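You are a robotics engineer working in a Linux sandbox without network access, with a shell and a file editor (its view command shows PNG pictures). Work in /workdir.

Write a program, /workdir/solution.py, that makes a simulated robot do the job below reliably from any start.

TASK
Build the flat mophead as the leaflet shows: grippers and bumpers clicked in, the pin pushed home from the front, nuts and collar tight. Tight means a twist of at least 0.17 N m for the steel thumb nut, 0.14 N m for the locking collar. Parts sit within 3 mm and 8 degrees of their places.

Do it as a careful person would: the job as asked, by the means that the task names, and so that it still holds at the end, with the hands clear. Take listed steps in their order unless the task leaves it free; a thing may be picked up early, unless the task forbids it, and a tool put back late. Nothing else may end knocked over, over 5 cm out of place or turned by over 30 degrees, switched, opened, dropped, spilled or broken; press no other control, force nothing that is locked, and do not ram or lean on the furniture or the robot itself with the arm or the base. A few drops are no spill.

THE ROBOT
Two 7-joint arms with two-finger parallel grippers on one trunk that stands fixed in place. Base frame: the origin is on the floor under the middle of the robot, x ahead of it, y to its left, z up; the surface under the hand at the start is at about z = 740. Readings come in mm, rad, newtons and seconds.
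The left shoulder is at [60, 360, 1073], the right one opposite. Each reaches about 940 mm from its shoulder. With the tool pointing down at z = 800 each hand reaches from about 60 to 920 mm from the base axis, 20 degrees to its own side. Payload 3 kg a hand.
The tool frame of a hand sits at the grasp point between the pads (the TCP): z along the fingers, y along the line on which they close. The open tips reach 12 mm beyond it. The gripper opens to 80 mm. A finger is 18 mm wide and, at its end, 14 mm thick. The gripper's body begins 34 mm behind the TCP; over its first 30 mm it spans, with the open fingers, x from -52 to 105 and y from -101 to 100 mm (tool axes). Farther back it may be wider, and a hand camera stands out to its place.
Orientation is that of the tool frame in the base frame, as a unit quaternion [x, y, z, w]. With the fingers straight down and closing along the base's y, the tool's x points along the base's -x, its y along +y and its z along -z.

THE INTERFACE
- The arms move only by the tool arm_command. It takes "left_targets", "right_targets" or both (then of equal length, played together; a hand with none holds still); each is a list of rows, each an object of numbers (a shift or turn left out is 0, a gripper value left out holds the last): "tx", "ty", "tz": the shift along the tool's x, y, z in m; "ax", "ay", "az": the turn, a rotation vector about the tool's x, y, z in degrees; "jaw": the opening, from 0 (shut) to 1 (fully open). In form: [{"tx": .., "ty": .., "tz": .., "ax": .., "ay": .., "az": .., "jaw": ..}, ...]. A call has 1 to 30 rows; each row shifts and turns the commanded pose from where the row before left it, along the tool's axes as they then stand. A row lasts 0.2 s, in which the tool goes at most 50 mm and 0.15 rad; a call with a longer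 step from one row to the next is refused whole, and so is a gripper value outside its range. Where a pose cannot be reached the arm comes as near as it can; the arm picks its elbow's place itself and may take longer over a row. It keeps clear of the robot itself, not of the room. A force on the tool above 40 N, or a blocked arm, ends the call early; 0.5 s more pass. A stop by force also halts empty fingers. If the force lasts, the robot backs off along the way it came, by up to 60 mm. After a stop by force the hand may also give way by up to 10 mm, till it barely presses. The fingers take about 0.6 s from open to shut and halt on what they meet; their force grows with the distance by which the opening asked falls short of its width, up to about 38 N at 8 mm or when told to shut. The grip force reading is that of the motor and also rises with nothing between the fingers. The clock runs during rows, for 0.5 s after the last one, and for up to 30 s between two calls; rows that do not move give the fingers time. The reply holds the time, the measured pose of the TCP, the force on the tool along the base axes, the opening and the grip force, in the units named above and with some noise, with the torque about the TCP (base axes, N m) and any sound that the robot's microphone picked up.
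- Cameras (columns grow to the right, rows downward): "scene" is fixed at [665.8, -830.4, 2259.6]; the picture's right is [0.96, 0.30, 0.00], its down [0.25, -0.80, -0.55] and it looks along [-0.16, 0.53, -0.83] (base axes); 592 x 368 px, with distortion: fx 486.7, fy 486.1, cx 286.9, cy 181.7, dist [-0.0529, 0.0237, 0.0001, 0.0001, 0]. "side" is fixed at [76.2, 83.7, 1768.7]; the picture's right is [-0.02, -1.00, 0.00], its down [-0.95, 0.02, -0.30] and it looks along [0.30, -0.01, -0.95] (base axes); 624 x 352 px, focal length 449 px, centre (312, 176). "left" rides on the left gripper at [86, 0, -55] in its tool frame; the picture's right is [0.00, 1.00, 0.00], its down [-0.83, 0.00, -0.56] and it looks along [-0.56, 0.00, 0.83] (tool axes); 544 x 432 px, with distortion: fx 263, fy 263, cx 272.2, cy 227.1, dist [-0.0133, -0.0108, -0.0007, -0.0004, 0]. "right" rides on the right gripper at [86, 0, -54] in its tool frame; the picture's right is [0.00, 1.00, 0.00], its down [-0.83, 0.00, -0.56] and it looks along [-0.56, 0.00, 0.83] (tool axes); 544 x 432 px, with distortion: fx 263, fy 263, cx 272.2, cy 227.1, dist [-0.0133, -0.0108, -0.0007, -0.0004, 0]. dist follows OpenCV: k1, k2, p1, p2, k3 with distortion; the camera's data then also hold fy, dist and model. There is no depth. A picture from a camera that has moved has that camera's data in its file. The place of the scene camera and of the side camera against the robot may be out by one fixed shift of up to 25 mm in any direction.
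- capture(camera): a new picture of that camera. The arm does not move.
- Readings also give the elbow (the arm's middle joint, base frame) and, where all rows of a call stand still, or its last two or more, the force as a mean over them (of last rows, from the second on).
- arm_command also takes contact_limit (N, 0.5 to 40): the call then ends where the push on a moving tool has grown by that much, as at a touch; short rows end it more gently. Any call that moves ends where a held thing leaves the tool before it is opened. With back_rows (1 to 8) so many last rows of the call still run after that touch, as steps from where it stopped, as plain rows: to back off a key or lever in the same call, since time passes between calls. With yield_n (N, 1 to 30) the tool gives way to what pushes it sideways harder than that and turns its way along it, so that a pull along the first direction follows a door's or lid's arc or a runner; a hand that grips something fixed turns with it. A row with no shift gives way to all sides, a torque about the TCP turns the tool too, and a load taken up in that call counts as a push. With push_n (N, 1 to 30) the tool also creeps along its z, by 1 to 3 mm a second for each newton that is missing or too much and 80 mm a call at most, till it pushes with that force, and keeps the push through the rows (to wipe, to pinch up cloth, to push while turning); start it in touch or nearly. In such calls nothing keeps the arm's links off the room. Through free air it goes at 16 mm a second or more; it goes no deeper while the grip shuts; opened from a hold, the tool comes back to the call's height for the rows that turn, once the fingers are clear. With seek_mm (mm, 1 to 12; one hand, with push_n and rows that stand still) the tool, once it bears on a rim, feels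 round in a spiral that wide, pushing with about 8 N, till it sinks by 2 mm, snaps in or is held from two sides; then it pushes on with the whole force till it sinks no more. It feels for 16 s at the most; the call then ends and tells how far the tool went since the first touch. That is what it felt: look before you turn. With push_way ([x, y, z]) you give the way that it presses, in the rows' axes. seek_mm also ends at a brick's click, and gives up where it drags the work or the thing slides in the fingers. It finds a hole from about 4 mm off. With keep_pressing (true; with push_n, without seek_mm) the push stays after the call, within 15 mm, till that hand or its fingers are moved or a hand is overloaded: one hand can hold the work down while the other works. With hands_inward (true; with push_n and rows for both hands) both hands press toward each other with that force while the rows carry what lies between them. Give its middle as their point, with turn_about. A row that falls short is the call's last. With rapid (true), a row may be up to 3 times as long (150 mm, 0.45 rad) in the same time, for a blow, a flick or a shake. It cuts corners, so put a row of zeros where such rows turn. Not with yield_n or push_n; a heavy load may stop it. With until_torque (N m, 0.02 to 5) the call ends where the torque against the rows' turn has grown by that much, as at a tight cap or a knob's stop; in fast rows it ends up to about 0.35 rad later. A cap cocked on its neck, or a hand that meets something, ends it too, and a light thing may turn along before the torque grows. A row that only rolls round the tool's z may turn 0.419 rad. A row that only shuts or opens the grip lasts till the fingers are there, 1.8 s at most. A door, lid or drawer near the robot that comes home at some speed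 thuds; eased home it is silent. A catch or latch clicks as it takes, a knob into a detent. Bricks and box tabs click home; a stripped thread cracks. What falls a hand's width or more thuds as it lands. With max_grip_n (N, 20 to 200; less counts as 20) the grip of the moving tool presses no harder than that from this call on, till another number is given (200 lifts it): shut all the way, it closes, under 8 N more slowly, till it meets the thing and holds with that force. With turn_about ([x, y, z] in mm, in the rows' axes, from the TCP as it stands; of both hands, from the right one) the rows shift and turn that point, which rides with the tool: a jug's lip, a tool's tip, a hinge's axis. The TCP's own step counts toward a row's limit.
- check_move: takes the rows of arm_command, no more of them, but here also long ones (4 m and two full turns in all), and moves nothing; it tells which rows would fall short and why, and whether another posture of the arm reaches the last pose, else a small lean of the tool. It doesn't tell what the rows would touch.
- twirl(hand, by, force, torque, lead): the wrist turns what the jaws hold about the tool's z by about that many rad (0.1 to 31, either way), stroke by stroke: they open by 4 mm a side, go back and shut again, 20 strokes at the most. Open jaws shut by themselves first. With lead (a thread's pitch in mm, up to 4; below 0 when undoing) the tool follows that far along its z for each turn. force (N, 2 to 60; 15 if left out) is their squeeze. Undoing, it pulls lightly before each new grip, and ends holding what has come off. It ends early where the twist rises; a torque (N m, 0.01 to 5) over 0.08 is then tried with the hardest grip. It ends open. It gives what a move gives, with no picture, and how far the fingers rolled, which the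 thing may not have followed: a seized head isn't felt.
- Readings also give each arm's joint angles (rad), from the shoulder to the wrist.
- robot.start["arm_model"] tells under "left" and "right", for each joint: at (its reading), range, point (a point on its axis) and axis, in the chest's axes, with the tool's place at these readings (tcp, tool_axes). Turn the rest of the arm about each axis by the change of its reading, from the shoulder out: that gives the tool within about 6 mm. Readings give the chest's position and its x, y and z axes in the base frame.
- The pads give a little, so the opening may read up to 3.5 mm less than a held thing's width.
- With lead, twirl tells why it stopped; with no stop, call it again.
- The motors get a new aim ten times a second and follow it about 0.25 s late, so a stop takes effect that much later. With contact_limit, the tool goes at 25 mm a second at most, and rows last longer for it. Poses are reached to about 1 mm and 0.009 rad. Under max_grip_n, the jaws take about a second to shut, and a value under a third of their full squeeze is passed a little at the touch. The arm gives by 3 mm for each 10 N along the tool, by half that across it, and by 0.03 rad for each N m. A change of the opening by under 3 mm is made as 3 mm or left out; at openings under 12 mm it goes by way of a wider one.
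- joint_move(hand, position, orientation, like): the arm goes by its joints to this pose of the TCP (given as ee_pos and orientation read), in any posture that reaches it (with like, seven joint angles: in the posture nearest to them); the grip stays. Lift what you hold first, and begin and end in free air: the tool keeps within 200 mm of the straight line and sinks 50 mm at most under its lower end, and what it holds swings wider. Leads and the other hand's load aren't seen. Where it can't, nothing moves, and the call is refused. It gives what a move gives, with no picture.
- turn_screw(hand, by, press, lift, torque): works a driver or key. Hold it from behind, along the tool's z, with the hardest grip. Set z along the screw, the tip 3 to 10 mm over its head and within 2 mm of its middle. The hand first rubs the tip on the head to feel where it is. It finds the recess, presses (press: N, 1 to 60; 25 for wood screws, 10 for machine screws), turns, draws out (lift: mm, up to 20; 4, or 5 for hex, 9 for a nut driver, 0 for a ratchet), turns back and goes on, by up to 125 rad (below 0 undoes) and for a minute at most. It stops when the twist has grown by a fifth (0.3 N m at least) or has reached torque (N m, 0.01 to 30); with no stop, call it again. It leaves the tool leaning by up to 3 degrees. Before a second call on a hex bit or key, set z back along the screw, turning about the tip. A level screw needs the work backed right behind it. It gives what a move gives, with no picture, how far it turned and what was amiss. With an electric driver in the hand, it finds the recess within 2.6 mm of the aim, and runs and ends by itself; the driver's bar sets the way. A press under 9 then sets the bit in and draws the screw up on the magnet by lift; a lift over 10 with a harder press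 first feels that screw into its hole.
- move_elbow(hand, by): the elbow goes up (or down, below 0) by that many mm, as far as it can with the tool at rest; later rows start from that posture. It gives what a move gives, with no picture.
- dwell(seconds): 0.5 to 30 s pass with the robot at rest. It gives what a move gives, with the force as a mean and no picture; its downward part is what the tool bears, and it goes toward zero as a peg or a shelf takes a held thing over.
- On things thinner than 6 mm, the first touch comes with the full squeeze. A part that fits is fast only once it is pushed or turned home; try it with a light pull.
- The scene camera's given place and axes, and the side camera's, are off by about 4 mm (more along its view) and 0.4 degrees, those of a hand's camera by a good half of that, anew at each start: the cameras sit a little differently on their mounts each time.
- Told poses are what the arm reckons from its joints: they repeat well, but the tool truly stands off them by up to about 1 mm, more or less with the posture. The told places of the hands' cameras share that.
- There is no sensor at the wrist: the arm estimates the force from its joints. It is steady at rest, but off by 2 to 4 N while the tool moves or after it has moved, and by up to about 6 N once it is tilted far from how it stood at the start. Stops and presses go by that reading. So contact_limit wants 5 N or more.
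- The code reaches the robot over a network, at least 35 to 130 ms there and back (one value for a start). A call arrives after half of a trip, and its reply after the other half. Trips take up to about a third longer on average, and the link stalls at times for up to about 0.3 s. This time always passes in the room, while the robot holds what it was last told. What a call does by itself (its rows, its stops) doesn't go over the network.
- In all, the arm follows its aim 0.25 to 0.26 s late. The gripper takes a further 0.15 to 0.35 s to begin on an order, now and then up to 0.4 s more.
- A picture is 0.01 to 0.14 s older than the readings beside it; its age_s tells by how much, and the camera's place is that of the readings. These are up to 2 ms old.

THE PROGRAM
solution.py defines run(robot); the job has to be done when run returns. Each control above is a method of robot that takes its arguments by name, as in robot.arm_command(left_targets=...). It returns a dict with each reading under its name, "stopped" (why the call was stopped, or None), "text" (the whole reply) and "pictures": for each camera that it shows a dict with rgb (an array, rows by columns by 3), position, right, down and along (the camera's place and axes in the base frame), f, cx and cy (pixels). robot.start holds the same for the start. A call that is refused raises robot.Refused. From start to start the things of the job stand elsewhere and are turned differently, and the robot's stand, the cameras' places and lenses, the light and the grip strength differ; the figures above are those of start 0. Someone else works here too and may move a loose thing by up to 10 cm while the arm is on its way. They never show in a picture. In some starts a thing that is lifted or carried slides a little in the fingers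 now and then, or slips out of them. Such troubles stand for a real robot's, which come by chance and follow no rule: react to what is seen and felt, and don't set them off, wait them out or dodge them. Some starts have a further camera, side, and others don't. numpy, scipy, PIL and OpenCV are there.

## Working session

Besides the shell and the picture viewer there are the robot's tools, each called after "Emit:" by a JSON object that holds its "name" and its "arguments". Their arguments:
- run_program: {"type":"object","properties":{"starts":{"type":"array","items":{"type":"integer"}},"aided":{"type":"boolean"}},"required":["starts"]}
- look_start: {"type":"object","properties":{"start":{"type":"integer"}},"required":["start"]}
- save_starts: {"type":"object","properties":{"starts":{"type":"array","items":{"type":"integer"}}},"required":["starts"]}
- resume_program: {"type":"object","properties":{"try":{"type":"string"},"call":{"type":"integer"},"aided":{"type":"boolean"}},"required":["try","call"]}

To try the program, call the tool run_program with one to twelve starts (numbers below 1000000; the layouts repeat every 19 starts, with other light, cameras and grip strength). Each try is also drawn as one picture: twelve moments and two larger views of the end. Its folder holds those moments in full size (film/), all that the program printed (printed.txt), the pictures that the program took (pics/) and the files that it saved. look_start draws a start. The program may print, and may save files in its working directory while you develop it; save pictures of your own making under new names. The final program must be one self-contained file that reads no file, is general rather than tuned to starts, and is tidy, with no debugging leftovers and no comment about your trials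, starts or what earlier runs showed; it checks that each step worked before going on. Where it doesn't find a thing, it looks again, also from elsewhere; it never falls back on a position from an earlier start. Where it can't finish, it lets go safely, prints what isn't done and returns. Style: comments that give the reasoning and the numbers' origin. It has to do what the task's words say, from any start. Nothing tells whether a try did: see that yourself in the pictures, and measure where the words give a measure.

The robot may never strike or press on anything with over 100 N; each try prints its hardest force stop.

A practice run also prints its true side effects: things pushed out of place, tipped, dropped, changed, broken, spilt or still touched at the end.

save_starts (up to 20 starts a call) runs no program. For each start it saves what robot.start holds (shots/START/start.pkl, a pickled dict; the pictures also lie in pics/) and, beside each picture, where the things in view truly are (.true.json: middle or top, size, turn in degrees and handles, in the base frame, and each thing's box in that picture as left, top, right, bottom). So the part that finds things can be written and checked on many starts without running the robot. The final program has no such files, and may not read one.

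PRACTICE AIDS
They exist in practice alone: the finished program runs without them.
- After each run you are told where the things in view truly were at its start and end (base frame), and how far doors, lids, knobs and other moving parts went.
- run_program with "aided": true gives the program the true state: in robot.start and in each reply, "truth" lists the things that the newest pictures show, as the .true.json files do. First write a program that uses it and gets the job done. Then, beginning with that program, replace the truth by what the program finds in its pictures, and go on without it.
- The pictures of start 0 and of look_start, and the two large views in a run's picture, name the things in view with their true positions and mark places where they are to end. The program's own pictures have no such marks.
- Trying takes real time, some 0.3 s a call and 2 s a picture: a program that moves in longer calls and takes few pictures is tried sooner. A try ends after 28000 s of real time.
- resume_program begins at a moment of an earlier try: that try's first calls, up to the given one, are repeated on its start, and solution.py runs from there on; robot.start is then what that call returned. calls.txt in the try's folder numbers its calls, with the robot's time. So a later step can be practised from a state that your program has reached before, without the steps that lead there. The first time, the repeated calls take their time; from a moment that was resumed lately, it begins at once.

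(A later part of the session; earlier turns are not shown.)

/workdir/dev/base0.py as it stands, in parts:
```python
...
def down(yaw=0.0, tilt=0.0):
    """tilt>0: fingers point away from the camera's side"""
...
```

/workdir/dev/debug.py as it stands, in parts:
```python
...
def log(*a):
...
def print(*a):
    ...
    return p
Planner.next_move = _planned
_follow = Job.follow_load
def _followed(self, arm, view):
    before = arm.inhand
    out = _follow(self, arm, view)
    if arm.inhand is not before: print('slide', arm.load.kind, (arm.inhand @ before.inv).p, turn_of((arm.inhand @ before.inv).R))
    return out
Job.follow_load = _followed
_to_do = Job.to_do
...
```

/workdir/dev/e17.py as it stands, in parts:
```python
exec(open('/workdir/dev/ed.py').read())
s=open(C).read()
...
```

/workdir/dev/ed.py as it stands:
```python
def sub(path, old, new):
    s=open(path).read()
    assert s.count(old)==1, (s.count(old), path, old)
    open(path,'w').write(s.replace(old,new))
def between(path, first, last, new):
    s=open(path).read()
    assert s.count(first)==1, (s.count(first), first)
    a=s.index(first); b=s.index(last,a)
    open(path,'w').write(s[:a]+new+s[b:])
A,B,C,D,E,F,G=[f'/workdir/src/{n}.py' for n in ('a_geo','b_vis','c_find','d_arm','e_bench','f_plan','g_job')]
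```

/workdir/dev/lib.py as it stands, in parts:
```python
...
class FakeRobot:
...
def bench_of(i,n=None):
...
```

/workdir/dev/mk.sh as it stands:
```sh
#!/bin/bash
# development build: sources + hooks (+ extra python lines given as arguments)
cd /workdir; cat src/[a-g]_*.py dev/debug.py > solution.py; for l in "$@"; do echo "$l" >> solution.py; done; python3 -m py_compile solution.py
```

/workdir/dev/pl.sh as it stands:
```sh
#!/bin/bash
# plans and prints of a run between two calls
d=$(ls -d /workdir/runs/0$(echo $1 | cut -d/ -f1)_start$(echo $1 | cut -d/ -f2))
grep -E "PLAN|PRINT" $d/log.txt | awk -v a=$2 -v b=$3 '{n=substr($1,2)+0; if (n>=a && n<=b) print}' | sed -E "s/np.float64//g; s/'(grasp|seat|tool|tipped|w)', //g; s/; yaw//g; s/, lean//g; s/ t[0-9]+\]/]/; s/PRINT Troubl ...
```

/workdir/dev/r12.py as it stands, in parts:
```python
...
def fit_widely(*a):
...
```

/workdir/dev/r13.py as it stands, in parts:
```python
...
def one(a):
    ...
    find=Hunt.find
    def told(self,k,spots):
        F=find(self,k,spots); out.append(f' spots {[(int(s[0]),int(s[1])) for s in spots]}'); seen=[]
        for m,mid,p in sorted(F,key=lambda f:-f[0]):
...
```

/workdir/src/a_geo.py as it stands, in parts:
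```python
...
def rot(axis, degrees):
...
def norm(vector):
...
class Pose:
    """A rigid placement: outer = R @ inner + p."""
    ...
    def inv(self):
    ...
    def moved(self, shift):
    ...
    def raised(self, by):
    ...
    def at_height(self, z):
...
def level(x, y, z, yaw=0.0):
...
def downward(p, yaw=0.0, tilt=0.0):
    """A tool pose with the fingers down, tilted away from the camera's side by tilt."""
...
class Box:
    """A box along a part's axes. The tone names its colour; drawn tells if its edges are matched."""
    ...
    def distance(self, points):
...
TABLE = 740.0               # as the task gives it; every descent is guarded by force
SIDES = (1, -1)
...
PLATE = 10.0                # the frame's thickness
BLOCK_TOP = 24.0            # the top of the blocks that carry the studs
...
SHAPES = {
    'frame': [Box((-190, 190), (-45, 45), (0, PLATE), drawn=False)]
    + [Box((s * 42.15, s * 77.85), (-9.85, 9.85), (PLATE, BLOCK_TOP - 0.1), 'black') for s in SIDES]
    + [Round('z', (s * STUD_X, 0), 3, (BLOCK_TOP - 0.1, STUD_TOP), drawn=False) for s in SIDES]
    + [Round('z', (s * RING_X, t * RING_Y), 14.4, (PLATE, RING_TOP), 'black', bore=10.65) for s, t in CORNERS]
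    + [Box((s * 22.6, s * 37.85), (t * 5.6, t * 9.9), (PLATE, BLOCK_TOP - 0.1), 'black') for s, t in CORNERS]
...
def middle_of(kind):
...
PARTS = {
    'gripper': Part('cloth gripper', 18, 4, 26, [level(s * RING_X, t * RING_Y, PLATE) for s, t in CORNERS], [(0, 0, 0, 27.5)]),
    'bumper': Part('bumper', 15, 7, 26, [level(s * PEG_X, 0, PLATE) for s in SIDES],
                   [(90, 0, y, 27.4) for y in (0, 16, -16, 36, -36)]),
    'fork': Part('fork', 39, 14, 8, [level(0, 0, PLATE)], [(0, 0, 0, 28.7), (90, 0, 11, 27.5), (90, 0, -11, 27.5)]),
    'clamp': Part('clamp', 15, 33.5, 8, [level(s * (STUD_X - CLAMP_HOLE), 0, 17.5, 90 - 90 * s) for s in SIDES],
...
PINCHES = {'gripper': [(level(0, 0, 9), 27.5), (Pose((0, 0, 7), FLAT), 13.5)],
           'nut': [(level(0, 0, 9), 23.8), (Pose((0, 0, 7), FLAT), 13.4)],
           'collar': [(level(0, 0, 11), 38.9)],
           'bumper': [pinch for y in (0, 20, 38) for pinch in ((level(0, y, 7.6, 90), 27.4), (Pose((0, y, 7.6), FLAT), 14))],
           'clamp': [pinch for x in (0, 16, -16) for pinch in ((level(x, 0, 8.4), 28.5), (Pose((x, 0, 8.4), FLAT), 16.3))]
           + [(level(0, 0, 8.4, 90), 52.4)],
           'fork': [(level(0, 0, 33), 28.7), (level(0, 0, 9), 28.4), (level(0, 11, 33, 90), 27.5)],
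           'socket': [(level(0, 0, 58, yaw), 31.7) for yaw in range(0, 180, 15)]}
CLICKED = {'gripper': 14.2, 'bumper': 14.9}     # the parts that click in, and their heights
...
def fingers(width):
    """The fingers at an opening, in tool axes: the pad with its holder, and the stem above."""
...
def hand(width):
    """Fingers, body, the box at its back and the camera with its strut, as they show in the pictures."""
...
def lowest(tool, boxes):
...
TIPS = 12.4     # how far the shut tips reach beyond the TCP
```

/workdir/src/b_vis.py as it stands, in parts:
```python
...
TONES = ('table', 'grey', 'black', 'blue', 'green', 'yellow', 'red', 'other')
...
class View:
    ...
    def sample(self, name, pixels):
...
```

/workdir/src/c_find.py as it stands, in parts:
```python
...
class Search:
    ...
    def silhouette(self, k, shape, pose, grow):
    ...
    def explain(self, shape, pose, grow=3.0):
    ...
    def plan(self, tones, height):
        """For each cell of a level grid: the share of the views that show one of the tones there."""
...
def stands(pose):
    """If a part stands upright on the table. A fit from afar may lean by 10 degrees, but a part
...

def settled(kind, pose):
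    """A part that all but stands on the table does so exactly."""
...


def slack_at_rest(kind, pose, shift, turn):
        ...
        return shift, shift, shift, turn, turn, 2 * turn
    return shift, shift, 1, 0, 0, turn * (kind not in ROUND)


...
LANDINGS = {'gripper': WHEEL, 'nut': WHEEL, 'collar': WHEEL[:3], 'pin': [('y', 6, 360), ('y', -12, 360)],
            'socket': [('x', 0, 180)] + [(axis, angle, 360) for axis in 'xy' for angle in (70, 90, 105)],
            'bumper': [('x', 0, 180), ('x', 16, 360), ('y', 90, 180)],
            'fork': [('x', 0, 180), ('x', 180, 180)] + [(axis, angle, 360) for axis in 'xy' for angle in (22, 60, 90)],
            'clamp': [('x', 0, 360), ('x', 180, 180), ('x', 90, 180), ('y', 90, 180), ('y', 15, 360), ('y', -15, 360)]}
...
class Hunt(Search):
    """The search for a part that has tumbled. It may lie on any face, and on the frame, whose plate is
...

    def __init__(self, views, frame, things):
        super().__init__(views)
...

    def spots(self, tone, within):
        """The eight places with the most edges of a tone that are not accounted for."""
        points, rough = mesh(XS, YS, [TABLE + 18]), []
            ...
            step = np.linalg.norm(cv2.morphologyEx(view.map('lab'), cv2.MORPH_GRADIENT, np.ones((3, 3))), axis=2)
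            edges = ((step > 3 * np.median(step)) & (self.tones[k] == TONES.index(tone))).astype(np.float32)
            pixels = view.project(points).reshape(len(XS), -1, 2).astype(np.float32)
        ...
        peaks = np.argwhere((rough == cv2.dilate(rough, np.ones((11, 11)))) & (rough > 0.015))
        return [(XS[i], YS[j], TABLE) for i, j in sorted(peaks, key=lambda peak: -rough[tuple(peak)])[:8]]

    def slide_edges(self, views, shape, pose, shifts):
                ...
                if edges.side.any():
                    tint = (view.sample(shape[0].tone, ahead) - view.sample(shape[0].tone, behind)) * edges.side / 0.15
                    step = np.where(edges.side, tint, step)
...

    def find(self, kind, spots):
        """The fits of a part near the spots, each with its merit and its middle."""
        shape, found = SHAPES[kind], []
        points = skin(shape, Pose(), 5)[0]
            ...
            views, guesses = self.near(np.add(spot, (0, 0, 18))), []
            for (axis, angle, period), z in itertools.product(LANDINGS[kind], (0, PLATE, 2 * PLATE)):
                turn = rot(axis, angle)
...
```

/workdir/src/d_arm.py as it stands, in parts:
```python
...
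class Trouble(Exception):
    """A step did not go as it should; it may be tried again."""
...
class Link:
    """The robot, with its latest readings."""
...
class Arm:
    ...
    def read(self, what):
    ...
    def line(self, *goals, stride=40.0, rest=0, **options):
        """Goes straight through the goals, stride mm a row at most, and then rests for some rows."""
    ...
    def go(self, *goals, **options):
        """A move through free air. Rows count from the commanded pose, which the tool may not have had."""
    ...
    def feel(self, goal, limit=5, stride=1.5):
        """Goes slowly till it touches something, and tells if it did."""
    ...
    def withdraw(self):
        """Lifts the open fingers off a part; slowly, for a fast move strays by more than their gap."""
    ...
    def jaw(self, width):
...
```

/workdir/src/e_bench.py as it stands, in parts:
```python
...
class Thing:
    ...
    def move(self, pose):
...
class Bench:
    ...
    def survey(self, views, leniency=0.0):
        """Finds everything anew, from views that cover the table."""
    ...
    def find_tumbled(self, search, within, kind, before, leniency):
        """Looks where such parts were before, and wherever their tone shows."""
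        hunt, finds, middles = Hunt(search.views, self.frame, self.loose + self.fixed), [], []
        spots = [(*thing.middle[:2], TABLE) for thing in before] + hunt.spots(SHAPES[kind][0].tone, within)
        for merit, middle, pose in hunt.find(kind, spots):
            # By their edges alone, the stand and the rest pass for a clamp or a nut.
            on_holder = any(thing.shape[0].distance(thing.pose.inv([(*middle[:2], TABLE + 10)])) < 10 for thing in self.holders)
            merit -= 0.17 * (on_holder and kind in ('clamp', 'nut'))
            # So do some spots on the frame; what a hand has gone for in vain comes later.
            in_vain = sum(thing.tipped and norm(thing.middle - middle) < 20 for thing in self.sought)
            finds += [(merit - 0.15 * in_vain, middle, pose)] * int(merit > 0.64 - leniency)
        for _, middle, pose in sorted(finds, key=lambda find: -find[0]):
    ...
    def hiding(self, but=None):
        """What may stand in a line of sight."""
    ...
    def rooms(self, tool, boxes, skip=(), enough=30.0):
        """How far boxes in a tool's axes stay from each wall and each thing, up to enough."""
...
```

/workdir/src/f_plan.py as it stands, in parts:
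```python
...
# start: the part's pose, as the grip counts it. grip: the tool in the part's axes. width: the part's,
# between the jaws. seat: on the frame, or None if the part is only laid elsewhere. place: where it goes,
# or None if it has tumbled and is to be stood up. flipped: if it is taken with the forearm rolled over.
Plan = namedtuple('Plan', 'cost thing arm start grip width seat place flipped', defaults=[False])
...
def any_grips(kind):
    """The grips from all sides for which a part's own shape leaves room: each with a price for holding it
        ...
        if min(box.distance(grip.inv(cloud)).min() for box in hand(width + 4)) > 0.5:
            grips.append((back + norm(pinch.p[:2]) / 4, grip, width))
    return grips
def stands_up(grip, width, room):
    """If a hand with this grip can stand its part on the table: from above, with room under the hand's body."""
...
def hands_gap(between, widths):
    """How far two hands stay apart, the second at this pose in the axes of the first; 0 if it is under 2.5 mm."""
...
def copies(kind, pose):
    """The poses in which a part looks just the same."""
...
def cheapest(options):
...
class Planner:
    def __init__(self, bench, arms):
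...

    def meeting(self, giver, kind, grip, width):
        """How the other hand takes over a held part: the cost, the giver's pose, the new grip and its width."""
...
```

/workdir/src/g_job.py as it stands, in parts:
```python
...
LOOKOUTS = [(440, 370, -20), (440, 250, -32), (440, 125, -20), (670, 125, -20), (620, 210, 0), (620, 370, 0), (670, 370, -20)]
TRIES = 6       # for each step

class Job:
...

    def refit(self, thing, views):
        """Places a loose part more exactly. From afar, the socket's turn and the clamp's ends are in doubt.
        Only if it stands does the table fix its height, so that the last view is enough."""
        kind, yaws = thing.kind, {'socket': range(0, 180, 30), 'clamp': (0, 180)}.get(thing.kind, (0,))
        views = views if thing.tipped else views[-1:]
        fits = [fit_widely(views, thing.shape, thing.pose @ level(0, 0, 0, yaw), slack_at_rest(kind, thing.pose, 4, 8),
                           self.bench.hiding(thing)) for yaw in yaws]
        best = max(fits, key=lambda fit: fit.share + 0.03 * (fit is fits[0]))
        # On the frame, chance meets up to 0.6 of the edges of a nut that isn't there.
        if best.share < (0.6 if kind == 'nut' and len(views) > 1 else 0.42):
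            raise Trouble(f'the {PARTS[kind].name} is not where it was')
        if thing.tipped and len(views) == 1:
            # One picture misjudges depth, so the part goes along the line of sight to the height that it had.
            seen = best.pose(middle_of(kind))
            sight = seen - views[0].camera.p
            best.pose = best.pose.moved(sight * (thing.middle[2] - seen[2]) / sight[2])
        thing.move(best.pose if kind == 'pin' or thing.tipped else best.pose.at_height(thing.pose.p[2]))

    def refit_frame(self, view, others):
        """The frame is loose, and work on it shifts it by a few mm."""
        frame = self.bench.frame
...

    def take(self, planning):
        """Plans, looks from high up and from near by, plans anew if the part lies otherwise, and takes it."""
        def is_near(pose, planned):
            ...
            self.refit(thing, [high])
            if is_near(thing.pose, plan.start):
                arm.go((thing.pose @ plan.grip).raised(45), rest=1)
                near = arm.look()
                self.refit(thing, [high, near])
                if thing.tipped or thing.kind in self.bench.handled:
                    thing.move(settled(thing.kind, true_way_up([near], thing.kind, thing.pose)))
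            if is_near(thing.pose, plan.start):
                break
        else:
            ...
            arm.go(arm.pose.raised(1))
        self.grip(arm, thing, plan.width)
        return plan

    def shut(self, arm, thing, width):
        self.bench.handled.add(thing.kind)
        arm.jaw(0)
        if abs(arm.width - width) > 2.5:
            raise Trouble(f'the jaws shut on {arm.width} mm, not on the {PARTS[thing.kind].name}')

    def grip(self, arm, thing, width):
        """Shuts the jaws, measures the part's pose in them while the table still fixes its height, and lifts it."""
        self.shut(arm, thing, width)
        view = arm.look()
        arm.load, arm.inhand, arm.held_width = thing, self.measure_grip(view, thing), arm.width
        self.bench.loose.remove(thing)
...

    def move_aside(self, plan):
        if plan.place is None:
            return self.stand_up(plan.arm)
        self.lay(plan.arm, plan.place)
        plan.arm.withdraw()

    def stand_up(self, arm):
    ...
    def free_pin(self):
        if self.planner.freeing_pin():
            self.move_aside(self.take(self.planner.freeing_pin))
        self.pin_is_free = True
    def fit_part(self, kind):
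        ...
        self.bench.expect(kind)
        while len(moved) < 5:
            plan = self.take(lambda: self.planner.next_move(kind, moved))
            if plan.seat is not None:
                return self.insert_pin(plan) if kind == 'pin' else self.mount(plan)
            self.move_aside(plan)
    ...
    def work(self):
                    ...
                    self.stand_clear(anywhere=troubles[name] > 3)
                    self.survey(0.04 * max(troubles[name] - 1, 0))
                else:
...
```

View /workdir/pics/m1.png

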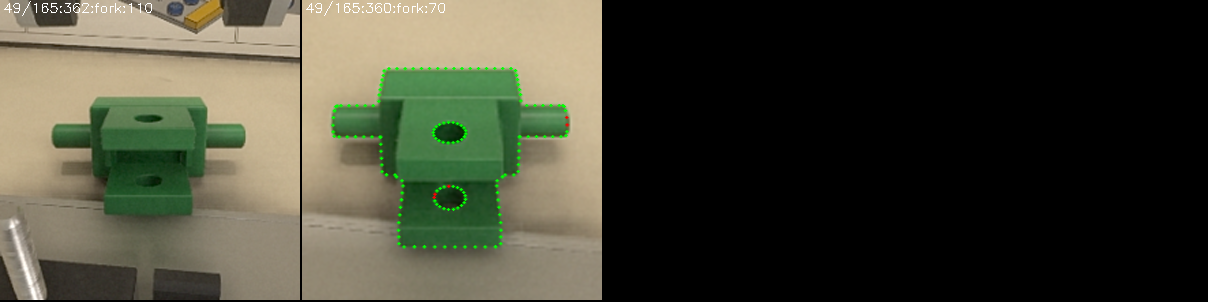

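```bash
cd /workdir && export OMP_NUM_THREADS=1 && python3 - <<'E'
exec(open('dev/ed.py').read())
between(C,"    def __init__(self, views, frame, things):","    def spots(",'''    def __init__(self, views, kind, frame, things):
        super().__init__(views)
        self.kind, self.tone = kind, SHAPES[kind][0].tone
        built = frame.shape[1:] + [Box(*sides, (0, PLATE)) for s in SIDES
                                   for sides in (((-190, 190), (s * 44, s * 45)), ((s * 189, s * 190), (-45, 45)))]
        alike = [solid for solid in built if solid.tone == self.tone] + built[-1:]
        # What shows the part's tone within the outline of a thing of another tone lies on top of that.
        on_top = [(tones == TONES.index(self.tone)) & self.silhouette(k, built, frame.pose, -2)
                  & ~self.silhouette(k, alike, frame.pose, 2.5) for k, tones in enumerate(self.tones)]
        self.explain(built, frame.pose, 2.5)
        for tones, pixels in zip(self.tones, on_top):
            tones[pixels] = TONES.index(self.tone)
        for thing in things:
            self.explain(thing.shape, thing.pose, 2.5)

''')
sub(C,'''    def spots(self, tone, within):
        """The eight places with the most edges of a tone that are not accounted for."""''','''    def spots(self, within):
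        """The ten places with the most edges of the part's tone that are not accounted for."""''')
sub(C,"(self.tones[k] == TONES.index(tone))).astype","(self.tones[k] == TONES.index(self.tone))).astype")
sub(C,"-rough[tuple(peak)])[:8]]","-rough[tuple(peak)])[:10]]")
sub(C,'''    def find(self, kind, spots):
        """The fits of a part near the spots, each with its merit and its middle."""
        shape, found = SHAPES[kind], []''','''    def find(self, spots):
        """The fits of the part near the spots, each with its merit and its middle."""
        kind, shape, found = self.kind, SHAPES[self.kind], []''')
sub(C,"itertools.product(LANDINGS[kind], (0, PLATE, 2 * PLATE)):","itertools.product(LANDINGS[kind], (0, PLATE, 18, BLOCK_TOP + 1)):")
sub(C,"tint = (view.sample(shape[0].tone, ahead) - view.sample(shape[0].tone, behind)) * edges.side / 0.15","tint = (view.sample(self.tone, ahead) - view.sample(self.tone, behind)) * edges.side / 0.15")
between(E,"        hunt, finds, middles = Hunt(","            # So do some",'''        # By their edges alone, the stand and the rest pass for a clamp or a nut.
        holders = self.holders * (kind in ('clamp', 'nut'))
        hunt, finds, middles = Hunt(search.views, kind, self.frame, self.loose + self.fixed + holders), [], []
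        for merit, middle, pose in hunt.find([(*thing.middle[:2], TABLE) for thing in before] + hunt.spots(within)):
            merit -= 0.17 * any(thing.shape[0].distance(thing.pose.inv([(*middle[:2], TABLE + 10)])) < 4 for thing in holders)
''')
sub(A,"(level(0, 11, 33, 90), 27.5)],","(level(0, 11, 33, 90), 29)],")
sub(A,"""           'socket': [(level(0, 0, 58, yaw), 31.7) for yaw in range(0, 180, 15)]}""",
"""           'socket': [(level(0, 0, z, yaw), 31.7) for z in (58, 42, 72) for yaw in range(0, 180, 15)]
           + [(level(0, 0, 20), 13.2), (level(0, 0, 20, 90), 23.2)]}""")
sub(F,"grips.append((back + norm(pinch.p[:2]) / 4, grip, width))","grips.append((back + norm(pinch.p - PINCHES[kind][0][0].p) / 4, grip, width))")
s=open('dev/r13.py').read()
s=s.replace("def told(self,k,spots):\n        F=find(self,k,spots);","def told(self,spots):\n        k=self.kind; F=find(self,spots);")
open('dev/r13.py','w').write(s)
E
python3 dev/r13.py 49/167:358:clamp:692,263,775 49/168:311:nut:583,-267,747; cat dev/r11.py; dev/pl.sh 49/166 320 480 200;  dev/pl.sh 49/166 825 960 200
```

```text
49/167:358:clamp:692,263,775
 spots [(726, 421), (579, -151), (590, -162), (680, 240), (627, 95), (727, 270), (605, -55), (630, 232), (650, -57), (622, 195), (635, 5), (845, -185)]
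  clamp 1.03 [ 579. -152.  749.] t179 bore 0.00
  clamp 0.89 [691. 262. 774.] t180 bore 0.00 TRUE
  clamp 0.62 [ 579. -151.  762.] t175 bore 0.00
  clamp 0.56 [597. -59. 767.] t94 bore 0.00
 49s -> [(array([ 579., -152.,  748.]), 0), (array([691., 262., 774.]), 0)]
49/168:311:nut:583,-267,747
 spots [(567, -341), (547, -224), (547, -225), (580, -270), (615, 32), (607, 172), (625, 2), (592, 142), (617, 235), (657, -47), (587, 227), (572, 225)]
  nut 0.91 [ 548. -225.  746.] t0 bore 1.00
  nut 0.90 [ 582. -267.  747.] t5 bore 1.00 TRUE
  nut 0.57 [612. 163. 758.] t90 bore 0.01
  nut 0.57 [605. 151. 754.] t85 bore 0.00
 24s -> [(array([ 548., -225.,  747.]), 0), (array([ 582., -267.,  747.]), 0)]
# righting plans on the recorded cases
import time
src=open('/workdir/dev/r4.py').read(); exec(src[:src.index("def one")])
def one(i):
    if not os.path.exists(f'/tmp/bench{1000+i}.pkl'): return None
    r,j,k,t,q=C[i]; B=bench_of(1000+i); link=Link(FakeRobot(0)); arms=[Arm(link,n) for n in ('left','right')]; P=Planner(B,arms)
    near=[th for th in B.loose if th.kind==k and norm(middle(th)-t['centre'])<20]
    if not near or not near[0].tipped: return f'{i} {k} -'
    th=near[0]; t0=time.time(); p=P.righting(th); out=f'{i} {k} t{lean(th.pose):.0f} z{q[2]:.0f} {time.time()-t0:.0f}s '
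    if not p: return out+'NONE'
    g=p.start@p.grip; out+=f'cost {p.cost:.0f} {p.arm.name[0]} w{p.width} tilt {180-lean(g):.0f} fl{int(p.flipped)} '
    if stands_up(p.grip,p.width,10): return out+f'direct {180-lean(p.grip):.0f}'
    m=P.meeting(p.arm,th.kind,p.grip,p.width)
    return out+f'pass c{m[0]:.0f} second tilt {180-lean(m[2]):.0f} w{m[3]} gap {hands_gap(p.grip.inv@m[2],(round(p.width),m[3])):.1f}'
if __name__=='__main__':
    ids=[int(a) for a in sys.argv[1].split(',')] if sys.argv[1][0].isdigit() else [i for i,c in enumerate(C) if c[2] in sys.argv[1].split(',')]
    for i in ids:
        o=one(i)
        if o: print(o,flush=True)
[320]  clamp 1: DROP clamp.
[355] PLAN clamp clamp 54.2) right 750.4 -89.9 755.2 -168.1 3.0) 52.4 None None True 751.9 -89.6 753.6 -78.2 7.2))
[358] PLAN clamp clamp 4.9) left 786.2 124.9 755.0 -4.3 0.0) 52.4 None 787.5 290.0 755.0 -90.0 0.0) False 786.2 124.9 740.0 85.7 0.0))
[373]  clamp 1: the clamp has shifted far in the fingers.
[412] PLAN clamp clamp 53.9) right 750.2 -90.0 755.2 -168.0 3.1) 52.4 None None True 751.7 -89.7 753.6 -78.0 6.9))
[415] PLAN clamp clamp 4.9) left 785.8 165.5 755.0 -0.1 0.0) 52.4 None 787.5 315.0 755.0 -90.0 0.0) False 785.8 165.5 740.0 89.9 0.0))
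[433] PLAN clamp clamp 3.8) left 787.5 315.0 755.0 -0.0 0.0) 28.5 51.5 0.0 17.5 -0.0 0.0) 650.0 10.3 772.5 -95.1 0.0) False 787.5 315.0 740.0 -0.0 0.0))
[454] PLAN clamp collar 15.4) right 802.3 -17.7 760.6 30.0 12.0) 38.9 None 786.4 -310.6 760.6 30.0 12.0) False 803.4 -17.1 740.0 30.0 0.0))
[474] PLAN clamp None
[474]  clamp 2: the part was not found or no hand can get at it.
[825]  the socket: DROP socket.
[859] PLAN socket None
[859]  the socket: the part was not found or no hand can get at it.
[887] PLAN socket socket 177.0) left 574.2 -13.3 765.0 179.7 17.7) 31.7 None None True 630.6 -16.0 756.3 -102.3 89.2))
[897]  the socket: the other hand has no room to take the socket.
[937] PLAN socket socket 33.3) left 531.3 125.1 763.3 -89.3 40.5) 31.7 None None True 531.5 189.5 755.7 -89.5 90.0))
```

```bash
cd /workdir && export OMP_NUM_THREADS=1 && cat > dev/r14.py <<'E'
# r14.py RUN:call ... the righting plan on the bench that was saved at that call
exec(open('/workdir/dev/lib.py').read())
import time
def lean(P): return round(float(np.degrees(np.arccos(np.clip(P.R[2,2],-1,1)))))
def one(a):
    r,n=a.split(':'); B=bench_of(r,int(n)); link=Link(FakeRobot(int(r.split('/')[1])%19)); arms=[Arm(link,n) for n in ('left','right')]; P=Planner(B,arms); out=a
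    for th in [t for t in B.loose if t.tipped]:
        t0=time.time(); p=P.righting(th); out+=f' {th.kind} {th.middle.round()} t{lean(th.pose)} {time.time()-t0:.0f}s '
        if not p: out+='NONE'; continue
        g=p.start@p.grip; out+=f'cost {p.cost:.0f} {p.arm.name[0]} w{p.width} at {p.grip((0,0,6)).round()} tilt {180-lean(g):.0f} fl{int(p.flipped)} '
        if stands_up(p.grip,p.width,10): out+=f'direct {180-lean(p.grip):.0f}'; continue
        m=P.meeting(p.arm,th.kind,p.grip,p.width)
        out+=f'pass c{m[0]:.0f} second tilt {180-lean(m[2]):.0f} w{m[3]} gap {hands_gap(p.grip.inv@m[2],(round(p.width),m[3])):.1f}' if m else 'only moved'
    return out
from multiprocessing import Pool
with Pool(2) as p:
    for o in p.imap(one,sys.argv[1:]): print(o,flush=True)
E
python3 dev/r14.py 49/164:525 49/166:859 49/166:887 49/166:358 49/166:474; python3 dev/sv.py 49/166:320:752,-89,753 49/166:825:585,-10,756:60; python3 dev/lg.py 49/166 887 905 '^((?!FIT).)*$' 150
```

```text
49/164:525 socket [ 445. -140.  755.] t90 10s NONE
49/166:859 socket [583. -16. 755.] t91 18s cost 84 l w31.7 at [-0. -4. 42.] tilt 1 fl0 pass c1 second tilt 0 w31.7 gap 10.3
49/166:887 socket [583. -16. 756.] t91 16s cost 95 l w31.7 at [-0. -4. 42.] tilt 1 fl0 pass c1 second tilt 0 w31.7 gap 10.3
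49/166:358 clamp [750. -88. 745.] t159 1s NONE
49/166:474 clamp [750. -87. 745.] t160 0s NONE
887 survey R J (439.6 -370.3 1035.3 -0.0 19.9) F[1.4 2. 3.2] w80.0
887 SURVEY frame (652.0 60.6 740.0 -94.6 0.0) leaf (862.5 22.5 740.0 -87.0 0.0) ((452.5) (-445.0) (562.5)) {1: (587.5)} [(collar (789.0 -314.0 740.0 0.0 0
887 fix [(array([-1.56 -0.49 -2.08]) array([-0.42 -0.18 4.96] dtype=float32)) (array([ 0.49 -0.51 -0.66]) array([-0.39 -0.16 5.08] dtype=float32))]
887 STEP fitting the socket
887 PLAN socket (socket (177.0) left grasp (574.2 -13.3 765.0 179.7 17.7) w 31.7 seat None tool None tipped True (630.6 -16.0 756.3 -102.3 89.2))
888 try_routes L J (574.3 -13.1 880.3 179.7 17.6) F[1.7 1.5 0.2] w79.6
889 take L 1 (574.1 -13.2 880.2 179.8 17.6) F[1.5 1.5 0 ] w43.7
891 take L 3 (570.9 -12.1 809.5 179.5 20.2) F[0.7 1.4 0.2] w43.7
893 take L 3 (570.7 -3.7 793.4 179.5 19.7) F[-0.1 1.6 0.8] w43.7
894 take L 8 {cl: 8} (571.3 -11.3 766.2 179.5 19.6) F[0.4 2.5 1.3] w43.7
895 shut L 1 (571.3 -11.3 766.6 179.7 20.1) F[0.5 2.3 0.2] w30.4
897 grip L 2 (571.3 -11.2 792.3 179.7 20.1) F[ 2.1 0.5 -0.7] w30.4
897 PRINT Trouble in fitting the socket: the other hand has no room to take the socket.
897 STEP fitting the socket
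898 stand_clear L 12 {cl: 15} (571.4 -11.4 849.8 179.7 20.1) F[ 0.3 0.9 -0.7] w30.4
899 try_routes L J (534.9 131.7 870.1 -90.9 20.3) F[ 1.1 -1.7 -2.8] w30.4
900 try_routes L 2 {cl: 12} (534.6 132.5 825.7 -90.2 20.4) F[ 0.1 -1.5 -0.7] w30.4
901 set_down L 30 {cl: 6} (533.8 132.5 766.2 -90.2 20.4) F[ 0.8 -0.2 -1. ] w30.4 STOP27 touch
902 let_go L 1 (533.8 132.5 766.2 -90.2 20.4) F[ 0.9 -0.2 -1.1] w40.5
903 stand_clear L 1 (533.8 132.5 766.3 -90.2 20.4) F[ 0.8 -0.2 -1.1] w46.5
904 stand_clear L 2 (533.3 132.9 815.3 -90.3 20.2) F[ 1.3 0.1 -2.2] w46.5
905 try_routes L J (440.0 370.6 1035.1 0.0 20.0) F[-0.5 1.2 -0.6] w46.5
```

View /workdir/pics/m1.png

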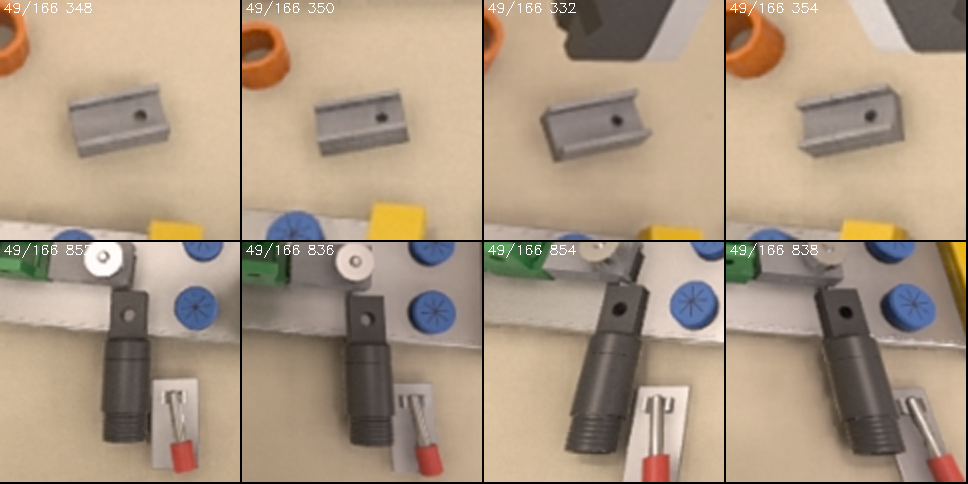

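```bash
cd /workdir && export OMP_NUM_THREADS=1 && cat > /tmp/q4.py <<'E'
exec(open('/workdir/dev/lib.py').read())
B=bench_of('49/164',525); th=[t for t in B.loose if t.tipped][0]
for gap in (12,8,5):
    R=[]
    for (price,grip,width),pose in itertools.product(any_grips('socket'),copies('socket',th.pose)):
        _, roll, pitch = np.abs(np.degrees(np.arcsin(np.clip(pose.R[2] @ grip.R, -1, 1))))
        if pitch > 40 and roll < 22 and lowest(pose @ grip, fingers(width + gap)) > TABLE + 3.5 and pose.R[2] @ grip.R[:, 2] < 0:
            r=B.rooms(pose@grip,hand(width+gap),[th]); R.append((round(r.min(),1),int(r.argmin()),width,round(roll),round(pitch),grip((0,0,price and 6)).round().tolist()))
    print(gap,len(R),sorted(R,reverse=True)[:3])
E
python3 /tmp/q4.py
```

```text
12 256 [(np.float64(-2.9), 1, 31.7, 2, 60, [2.0, 2.0, 44.0]), (np.float64(-2.9), 1, 31.7, 2, 60, [2.0, 2.0, 44.0]), (np.float64(-2.9), 1, 31.7, 2, 60, [-2.0, -2.0, 44.0])]
8 268 [(np.float64(-2.3), 1, 31.7, 2, 70, [3.0, 3.0, 43.0]), (np.float64(-2.3), 1, 31.7, 2, 70, [3.0, 3.0, 43.0]), (np.float64(-2.3), 1, 31.7, 2, 70, [-3.0, -3.0, 43.0])]
5 292 [(np.float64(-2.3), 1, 31.7, 2, 70, [3.0, 3.0, 43.0]), (np.float64(-2.3), 1, 31.7, 2, 70, [3.0, 3.0, 43.0]), (np.float64(-2.3), 1, 31.7, 2, 70, [-3.0, -3.0, 43.0])]
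```

```bash
cd /workdir && export OMP_NUM_THREADS=1 && python3 - <<'E'
exec(open('dev/ed.py').read())
between(C,"def settled(kind, pose):","    return shift, shift, 1, 0, 0",'''def over(kind):
    """The turn that lays a part upside down in its place."""
    return Pose((0, 0, 2 * middle_of(kind)[2]), rot('x', 180))


def is_askew(kind, pose):
    """If a part lies other than flat on the table, be it upright or upside down."""
    return kind != 'pin' and not stands(pose) and not stands(pose @ over(kind))


def settled(kind, pose):
    """A part that lies all but flat on the table does so exactly."""
    if kind == 'pin' or is_askew(kind, pose):
        return pose
    turn = Pose() if stands(pose) else over(kind)
    return level(*(pose @ turn).p[:2], TABLE, (pose @ turn).yaw) @ turn


def slack_at_rest(kind, pose, shift, turn):
    """How far a fit may move a part that lies on the table, in the part's own freedoms."""
    if kind == 'pin':
        return shift, shift, 1.5, 0, 4, turn
    if is_askew(kind, pose):
        return shift, shift, shift, turn, turn, 2 * turn
''')
between(G,"    def refit(self, thing, views):","    def refit_frame(",'''    def refit(self, thing, views):
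        """Places a loose part more exactly. From afar, the socket's turn and the clamp's ends are in doubt.
        If it lies flat, the table fixes its height, so that the last view is enough."""
        kind, yaws = thing.kind, {'socket': range(0, 180, 30), 'clamp': (0, 180)}.get(thing.kind, (0,))
        askew = is_askew(kind, thing.pose)
        views = views if askew else views[-1:]
        fits = [fit_widely(views, thing.shape, thing.pose @ level(0, 0, 0, yaw), slack_at_rest(kind, thing.pose, 4, 8),
                           self.bench.hiding(thing)) for yaw in yaws]
        best = max(fits, key=lambda fit: fit.share + 0.03 * (fit is fits[0]))
        # On the frame, chance meets up to 0.6 of the edges of a nut that isn't there.
        if best.share < (0.6 if kind == 'nut' and len(views) > 1 else 0.42):
            raise Trouble(f'the {PARTS[kind].name} is not where it was')
        if askew and len(views) == 1:
            # One picture misjudges depth, so the part goes along the line of sight to the height that it had.
            seen = best.pose(middle_of(kind))
            sight = seen - views[0].camera.p
            best.pose = best.pose.moved(sight * (thing.middle[2] - seen[2]) / sight[2])
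        thing.move(best.pose if kind == 'pin' or askew else best.pose.at_height(thing.pose.p[2]))

''')
# approach / take / drag
sub(G,'''    def take(self, planning):
        """Plans, looks from high up and from near by, plans anew if the part lies otherwise, and takes it."""''',
'''    def approach(self, planning):
        """Plans, looks from high up and from near by, and plans anew till the part lies as the plan has it."""''')
sub(G,'''            if is_near(thing.pose, plan.start):
                break
        else:
            raise Trouble(f'the {PARTS[thing.kind].name} looks different each time')
        grasp = thing.pose @ plan.grip
''','''            if is_near(thing.pose, plan.start):
                return plan
        raise Trouble(f'the {PARTS[thing.kind].name} looks different each time')

    def take(self, plan):
        arm, thing = plan.arm, plan.thing
        grasp = thing.pose @ plan.grip
''')
sub(G,"""        self.grip(arm, thing, plan.width)
        return plan
""","""        self.grip(arm, thing, plan.width)

    def drag(self, plan):
        \"\"\"Draws or rolls a part out of a tight place, under the shut tips.\"\"\"
        arm, top = plan.arm, plan.thing.pose @ plan.grip
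        self.bench.handled.add(plan.thing.kind)
        arm.jaw(0)
        arm.go(top.raised(12))
        if not arm.feel(top.raised(-5)):
            raise Trouble(f'the tips do not meet the {PARTS[plan.thing.kind].name}')
        arm.line(arm.pose, arm.pose.moved(plan.place.p - plan.start.p), stride=3, push_n=6)
        arm.withdraw()
        self.survey()
""")
sub(G,"""    def move_aside(self, plan):
        if plan.place is None:
""","""    def move_aside(self, plan):
        if not plan.width:
            return self.drag(plan)
        self.take(plan)
        if plan.place is None:
""")
sub(G,"self.move_aside(self.take(self.planner.freeing_pin))","self.move_aside(self.approach(self.planner.freeing_pin))")
sub(G,"""            plan = self.take(lambda: self.planner.next_move(kind, moved))
            if plan.seat is not None:
""","""            plan = self.approach(lambda: self.planner.next_move(kind, moved) or self.planner.dragging())
            if plan.seat is not None:
                self.take(plan)
""")
sub(G,"        while len(moved) < 5:","        while len(moved) < 6:")
sub(G,"TRIES = 6 ","TRIES = 8 ")
sub(G,"self.survey(0.04 * max(troubles[name] - 1, 0))","self.survey(0.04 * np.clip(troubles[name] - 1, 0, 4))")
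sub(F,"    def meeting(self, giver",'''    def dragging(self):
        """A way to draw a part that has tumbled from where no fingers get round it, by 25 mm toward the most room."""
        plans = []
        for thing in (thing for thing in self.bench.loose if thing.tipped):
            others = np.vstack([other.cloud for other in self.bench.things if other is not thing])
            others = others[np.linalg.norm(others - thing.middle, axis=1) < 150]
            outline = Box(*zip(*np.percentile(thing.pose.inv(thing.cloud), (0, 100), axis=0)))
            top = thing.cloud[np.linalg.norm((thing.cloud - thing.middle)[:, :2], axis=1) < 16, 2].max()
            for yaw in range(0, 360, 30):
                shift = rot('z', yaw) @ (0, 25, 0)
                room = sum(outline.distance(thing.pose.inv(others - share * shift)).min(initial=30) for share in (0.3, 1))
                # The tips' long side lies along the way, so that a part that rolls stays under them.
                for arm, turn in itertools.product(self.arms, (0, 180)):
                    tool = downward((*thing.middle[:2], top + TIPS), yaw + turn)
                    cost = max(self.cost(arm, pose, 12, [thing]) for pose in (tool, tool.moved(shift))) / 5 - room
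                    plans.append(Plan(cost, thing, arm, thing.pose, thing.pose.inv @ tool, 0, None, thing.pose.moved(shift)))
        return cheapest(plans)

    def meeting(self, giver''')
sub(F,"""# between the jaws. seat:""","""# between the jaws, or 0 if it is dragged. seat:""")
s=open('dev/debug.py').read()
s=s.replace("Planner.next_move = _planned\n","""Planner.next_move = _planned
_drag = Planner.dragging
def _dragged(self):
    p = _drag(self)
    log('PLAN drag', p and (p.thing.kind, round(p.cost, 1), p.arm.name, p.start @ p.grip, p.place.p - p.start.p))
    return p
Planner.dragging = _dragged
""")
open('dev/debug.py','w').write(s)
E
sed -n '/^# start: the part/,/^Plan = /p' src/f_plan.py; grep -n "DROP socket" runs/049_start164/log.txt | cut -c1-80; sed -n 489,494p runs/049_start164/calls.txt | cut -c1-150; dev/mk.sh "BUILT=[(k,i) for k in ('gripper','bumper','fork','clamp','nut') for i in range(len(PARTS[k].seats))]"
```

```text
# start: the part's pose, as the grip counts it. grip: the tool in the part's axes. width: the part's,
# between the jaws, or 0 if it is dragged. seat: on the frame, or None if the part is only laid elsewhere. place: where it goes,
# or None if it has tumbled and is to be stood up. flipped: if it is taken with the forearm rolled over.
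Plan = namedtuple('Plan', 'cost thing arm start grip width seat place flipped', defaults=[False])
719:[491 t1027] PRINT Trouble in fitting the socket: DROP socket.
489 1024.1 s arm_command
490 1024.9 s arm_command
491 1027.2 s arm_command
492 1030.4 s joint_move
493 1031.2 s arm_command
494 1032.3 s arm_command
```

Emit:
{"name": "resume_program", "arguments": {"try": "049_start164", "call": 491, "aided": true}}

```text
start 164: the program ran to its end; ended at 1570 s after 275 calls; force stops 1, the hardest at 40 N; side effects: none; picture: runs/050_start164/film.png
truly, at the start (base frame, mm): bare mop frame middle [522.0, -10.0, 766.0], turned -91.0 degrees; saddle clamp middle [464.0, 411.0, 748.0], turned -77.0 degrees; saddle clamp middle [354.0, 135.0, 748.0], turned 90.0 degrees; swivel fork middle [414.0, 125.0, 762.0], turned -112.0 degrees; pole socket middle [334.0, -74.0, 788.0], turned -136.0 degrees; pivot pin middle [403.0, -10.0, 751.0], turned -88.0 degrees; cloth gripper middle [370.0, 208.0, 747.0], turned 110.0 degrees; cloth gripper middle [394.0, 276.0, 747.0], turned 51.0 degrees; cloth gripper middle [625.0, 252.0, 747.0], turned 82.0 degrees; cloth gripper middle [516.0, 325.0, 747.0], turned 96.0 degrees; end bumper middle [679.0, 327.0, 748.0], turned 3.0 degrees; steel thumb nut middle [336.0, -171.0, 747.0], turned 88.0 degrees; end bumper middle [697.0, -272.0, 748.0], turned -97.0 degrees; steel thumb nut middle [461.0, -345.0, 747.0], turned 22.0 degrees; locking collar middle [626.0, -65.0, 751.0], turned 104.0 degrees; socket stand middle [520.0, -280.0, 751.0], turned -90.0 degrees
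truly, at the end (base frame, mm): bare mop frame middle [516.0, -4.0, 766.0], turned -91.0 degrees; saddle clamp middle [515.0, -55.0, 766.0], turned -90.0 degrees; saddle clamp middle [518.0, 47.0, 766.0], turned 89.0 degrees; swivel fork middle [516.0, -4.0, 772.0], turned -91.0 degrees; pole socket middle [516.0, -3.0, 816.0], turned -91.0 degrees; pivot pin middle [509.0, -3.0, 784.0], turned -92.0 degrees; cloth gripper middle [489.0, -127.0, 758.0], turned 50.0 degrees; cloth gripper middle [537.0, -128.0, 758.0], turned 64.0 degrees; cloth gripper middle [495.0, 121.0, 758.0], turned 125.0 degrees; cloth gripper middle [543.0, 119.0, 758.0], turned 97.0 degrees; end bumper middle [520.0, 172.0, 758.0], turned 88.0 degrees; steel thumb nut middle [518.0, 60.0, 781.0], turned -157.0 degrees; end bumper middle [512.0, -180.0, 758.0], turned -92.0 degrees; steel thumb nut middle [515.0, -68.0, 781.0], turned 48.0 degrees; locking collar middle [516.0, -3.0, 857.0], turned 163.0 degrees; socket stand middle [520.0, -280.0, 751.0], turned -90.0 degrees
[152] slide socket [ 0.44 -0.08 -0.86] [-0.08  0.04  0.04]
[154] slide socket [-0.14  0.04  0.85] [ 0.13 -0.94  0.22]
[275] The mophead is built.
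[275] cpu 369 pics 74
```

```bash
cd /workdir && python3 dev/lg.py 50/164 30 150 '^(?!.*(FIT|survey|fix|try_routes|STEP)).*$' 190 | head -50; grep SURVEY runs/050_start164/log.txt | grep -o "('socket'[^)]*)"
```

```text
31 SURVEY frame (515.8 -3.3 740.0 -91.1 0.0) leaf (710.0 -10.0 740.0 -87.0 0.0) ((307.5) (-495.0) (515.0)) {1: (540.0)} [(collar (626.8 -65.7 740.0 -0.0 0.0)) (pin (395.9 -10.4 747.4 2.0 3.7)) 
31 PLAN socket None
31 PLAN drag (socket (-15.6) right (444.7 -140.3 782.0 90.0 0.0) array([-25. 0 0.]))
33 approach R 1 (444.2 -140.1 897.4 90.0 0.2) F[ 0.3 -1.7 -0.6] w11.9
35 approach R 3 (444.0 -136.6 826.9 89.0 1.1) F[-0.8 -2.2 -0.3] w11.9
37 drag R 1 (443.9 -136.7 826.8 89.0 1.1) F[-1. -2.2 -0.3] w0.0
38 drag R 1 (443.5 -138.0 795.5 89.1 0.8) F[-0.8 0.2 1.5] w0.0
39 drag R 12 {cl: 5} (444.7 -138.3 783.8 89.2 0.8) F[-0.9 1.1 1.2] w0.0 STOP10 touch
40 drag R 10 {push_n: 6} (420.4 -137.1 783.4 89.7 1.3) F[2. 0 7.1] w0.0
41 drag R 6 (420.0 -137.2 831.0 89.5 1.4) F[-1.1 -1.9 -3.4] w0.0
73 SURVEY frame (516.5 -4.8 740.0 -91.3 0.0) leaf (710.0 -10.0 740.0 -87.0 0.0) ((307.5) (-495.0) (515.0)) {1: (540.0)} [(collar (627.0 -66.4 740.0 0.0 0.0)) (pin (395.9 -10.0 748.2 4.7 5.4)) (
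73 PLAN socket (socket (47.7) right grasp (424.3 -173.2 761.9 -107.1 42.1) w 31.7 seat None tool None tipped True (447.8 -98.2 756.8 -106.6 88.1))
75 approach R 1 (424.2 -173.6 876.8 -107.1 42.0) F[-2.4 -1.3 0.8] w44.0
77 approach R 3 (422.5 -171.8 807.0 -106.9 41.7) F[-2. -0.7 -0.1] w44.0
79 take R 2 (420.4 -171.3 792.4 -106.9 40.8) F[-2.6 -1.4 1.6] w44.0
80 take R 8 {cl: 8} (423.1 -172.1 764.2 -107.0 40.3) F[-2.9 -0.6 3.3] w44.0
81 shut R 1 (423.1 -172.1 763.9 -107.0 40.3) F[-3. -0.5 3.3] w30.6
83 grip R 2 (423.1 -172.3 788.9 -106.9 40.1) F[-1.5 -0.4 -2.6] w30.6
104 lay R 14 {cl: 8} (395.6 -117.1 823.6 105.5 49.8) F[-2.6 -0.1 0.1] w30.6
105 lay R 7 {cl: 5} (395.2 -118.1 819.3 105.6 50.6) F[-2.4 0.4 -0.1] w30.6 STOP6 touch
106 let_go R 1 (395.2 -118.1 819.3 105.5 50.6) F[-2.3 0.7 -0.8] w40.5
107 stand_up R 7 (394.9 -118.2 868.5 105.5 50.5) F[-1.7 -0.1 -1.4] w40.5
138 SURVEY frame (515.6 -3.1 740.0 -91.1 0.0) leaf (710.0 -10.0 740.0 -87.0 0.0) ((307.5) (-495.0) (515.0)) {1: (540.0)} [(collar (627.0 -65.9 740.0 -0.0 0.0)) (pin (395.5 -10.1 746.9 3.3 5.3)) 
138 PLAN socket (socket (2.4) left grasp (392.4 -109.8 812.0 -87.9 0.0) w 31.7 seat (0.0 0.0 28.5 -0.0 0.0) tool (515.6 -3.1 840.5 -91.1 0.0) tipped False (392.4 -109.8 740.0 -87.9 0.0))
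141 approach L 1 (393.0 -109.6 927.6 -88.1 0.3) F[0.2 0.9 0.7] w43.8
143 approach L 3 (392.3 -107.8 856.8 -89.1 0.1) F[ 0.1 -0.7 0.8] w43.8
145 take L 2 (391.7 -108.8 842.0 -89.6 0.1) F[ 0.7 -1.3 1.2] w43.8
146 take L 8 {cl: 8} (392.0 -107.9 811.9 -89.6 0.1) F[-0.6 -0.6 0.5] w43.8
147 shut L 1 (392.1 -107.8 812.1 -89.6 0.3) F[-0.3 -0.7 1.5] w31.7
149 grip L 2 (392.0 -107.5 838.1 -89.6 0.1) F[ 1.7 -1.1 0.3] w31.7
('socket', (458.8, -95.0, 755.3; yaw 75.4, lean 87.6)
('socket', (447.8, -98.2, 756.8; yaw -106.6, lean 88.1)
('socket', (392.4, -109.8, 740.0; yaw 92.1, lean 0.0)
```

```bash
cd /workdir && python3 dev/lg.py 49/163 80 92 '^(?!.*(FIT|survey|fix|try_routes|STEP)).*$' 210;  python3 dev/lg.py 49/163 158 168 '^(?!.*(FIT|survey|fix|try_routes|STEP)).*$' 210; python3 dev/lg.py 49/164 122 130 '^(?!.*(FIT|survey|fix|try_routes|STEP)).*$' 210; grep -h "passed its limit" runs/049_start163/log.txt | head -1 | cut -c150-700
```

```text
81 mount L 2 (469.5 127.3 781.9 -41.3 0.1) F[-1.1 0.5 1.3] w27.6
83 lower L 3 (469.1 128.9 773.2 -41.3 0.4) F[0.2 0.1 1.9] w27.6
84 lower L 7 {cl: 5} (469.2 127.3 771.0 -41.3 0.7) F[0.5 1.3 2.2] w27.6 STOP4 touch
85 lower L 4 {push_n: 8.666} (469.3 127.4 770.8 -41.3 0.6) F[-1.5 2.4 8.9] w27.6
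86 lower L 4 {push_n: 17.333} (469.3 127.7 770.6 -41.3 0.7) F[-4.1 4.1 16.2] w27.6
87 lower L 8 {push_n: 26} (469.3 127.9 768.1 -41.2 0.3) F[0.6 0.3 1.9] w27.6 heard: snap | STOP2 the force on the tool passed its limit at 40 N (the readings are from after the stop)
88 let_go L 1 (469.2 127.6 768.0 -41.2 0.8) F[0.8 0 0.7] w37.7 heard: pop
89 mount L 7 (469.5 128.5 817.5 -41.2 0.8) F[-0.4 0.3 -1.6] w37.7
89 PLAN gripper (gripper (13.5) right grasp (393.3 172.3 758.0 105.0 0.0) w 27.5 seat (124.0 24.0 10.0 -0.0 0.0) tool (532.3 -116.1 768.0 48.6 0.0) tipped False (393.3 172.3 740.0 105.0 0.0))
159 lower R 3 (511.9 -168.7 775.8 4.0 0.3) F[-0.3 -0.1 1.4] w27.6
160 lower R 10 {cl: 5} (511.7 -167.8 766.4 4.0 0.2) F[-0.9 -1.8 0.9] w27.6 STOP9 touch
161 lower R 4 {push_n: 8.666} (512.1 -167.7 766.3 4.0 0.1) F[-3.5 -3.1 8.4] w27.6
162 lower R 4 {push_n: 17.333} (512.0 -167.6 766.0 4.1 0.1) F[-6.1 -2.8 17.6] w27.6
163 lower R 8 {push_n: 26} (512.0 -168.3 765.4 4.1 0.0) F[-8.4 -4.4 23.6] w27.6 heard: snap
164 lower R 1 (511.9 -168.3 765.4 4.1 0.0) F[-0.8 -0.2 0.5] w27.6 STOP1 the force on the tool passed its limit at 40 N (the readings are from after the stop)
165 let_go R 1 (511.8 -168.3 765.3 4.1 0.0) F[-0.5 -0.6 0.7] w37.7
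166 mount R 6 (511.7 -168.3 815.2 4.1 0.0) F[-1. -0.2 -0.3] w37.7
166 PLAN bumper (bumper (15.6) left grasp (600.3 311.4 755.0 -1.6 0.0) w 27.4 seat (-176.0 0.0 10.0 -0.0 0.0) tool (489.3 183.0 765.0 3.7 0.0) tipped False (600.3 311.4 740.0 -91.6 0.0))
123 lower L 3 (543.5 -134.7 775.1 -46.2 0.6) F[1.6 0.1 1.8] w27.9
124 lower L 8 {cl: 5} (543.9 -134.7 771.3 -46.2 0.5) F[ 0.9 0.1 -0.1] w27.9 STOP6 touch
125 lower L 4 {push_n: 8.666} (543.9 -134.7 771.2 -46.2 0.6) F[-2.4 3.5 8. ] w27.9
126 lower L 4 {push_n: 17.333} (543.4 -134.3 769.7 -46.2 0.6) F[-6.6 7.1 15.8] w27.9
127 lower L 8 {push_n: 26} (544.3 -135.7 767.4 -46.2 0.5) F[ 2. -0.4 0.8] w27.7 STOP5 the force on the tool passed its limit at 40 N (the readings are from after the stop)
128 let_go L 1 (544.5 -135.7 766.7 -46.2 0.5) F[ 2. -0.8 1.1] w37.8
129 mount L 6 (543.7 -135.5 816.2 -46.2 0.6) F[ 0.5 -0.6 0.6] w37.8
 (left hand): the force on the tool passed its limit at 40 N (the readings are from after the stop); the commanded pose is now the measured one
```

```bash
cd /workdir && grep -oh "heard[^|]*" runs/0[345]*/log.txt | sort | uniq -c | sort -rn | head -20; grep -l "heard.*pop" runs/*/log.txt; grep -h "heard.*pop" runs/*/log.txt | cut -c1-330
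```

```text
    529 heard: snap
    104 heard: snap 
      4 heard: thud 
      4 heard: thud
      1 heard: thud, thud
      1 heard: pop
runs/049_start163/log.txt
[88 t123]   let_go<mount L 1  (469.2, 127.6, 768.0; yaw -41.2, lean 0.8) F[0.8 0.  0.7] Mz0.19 w37.7 g0.0 heard: pop
```

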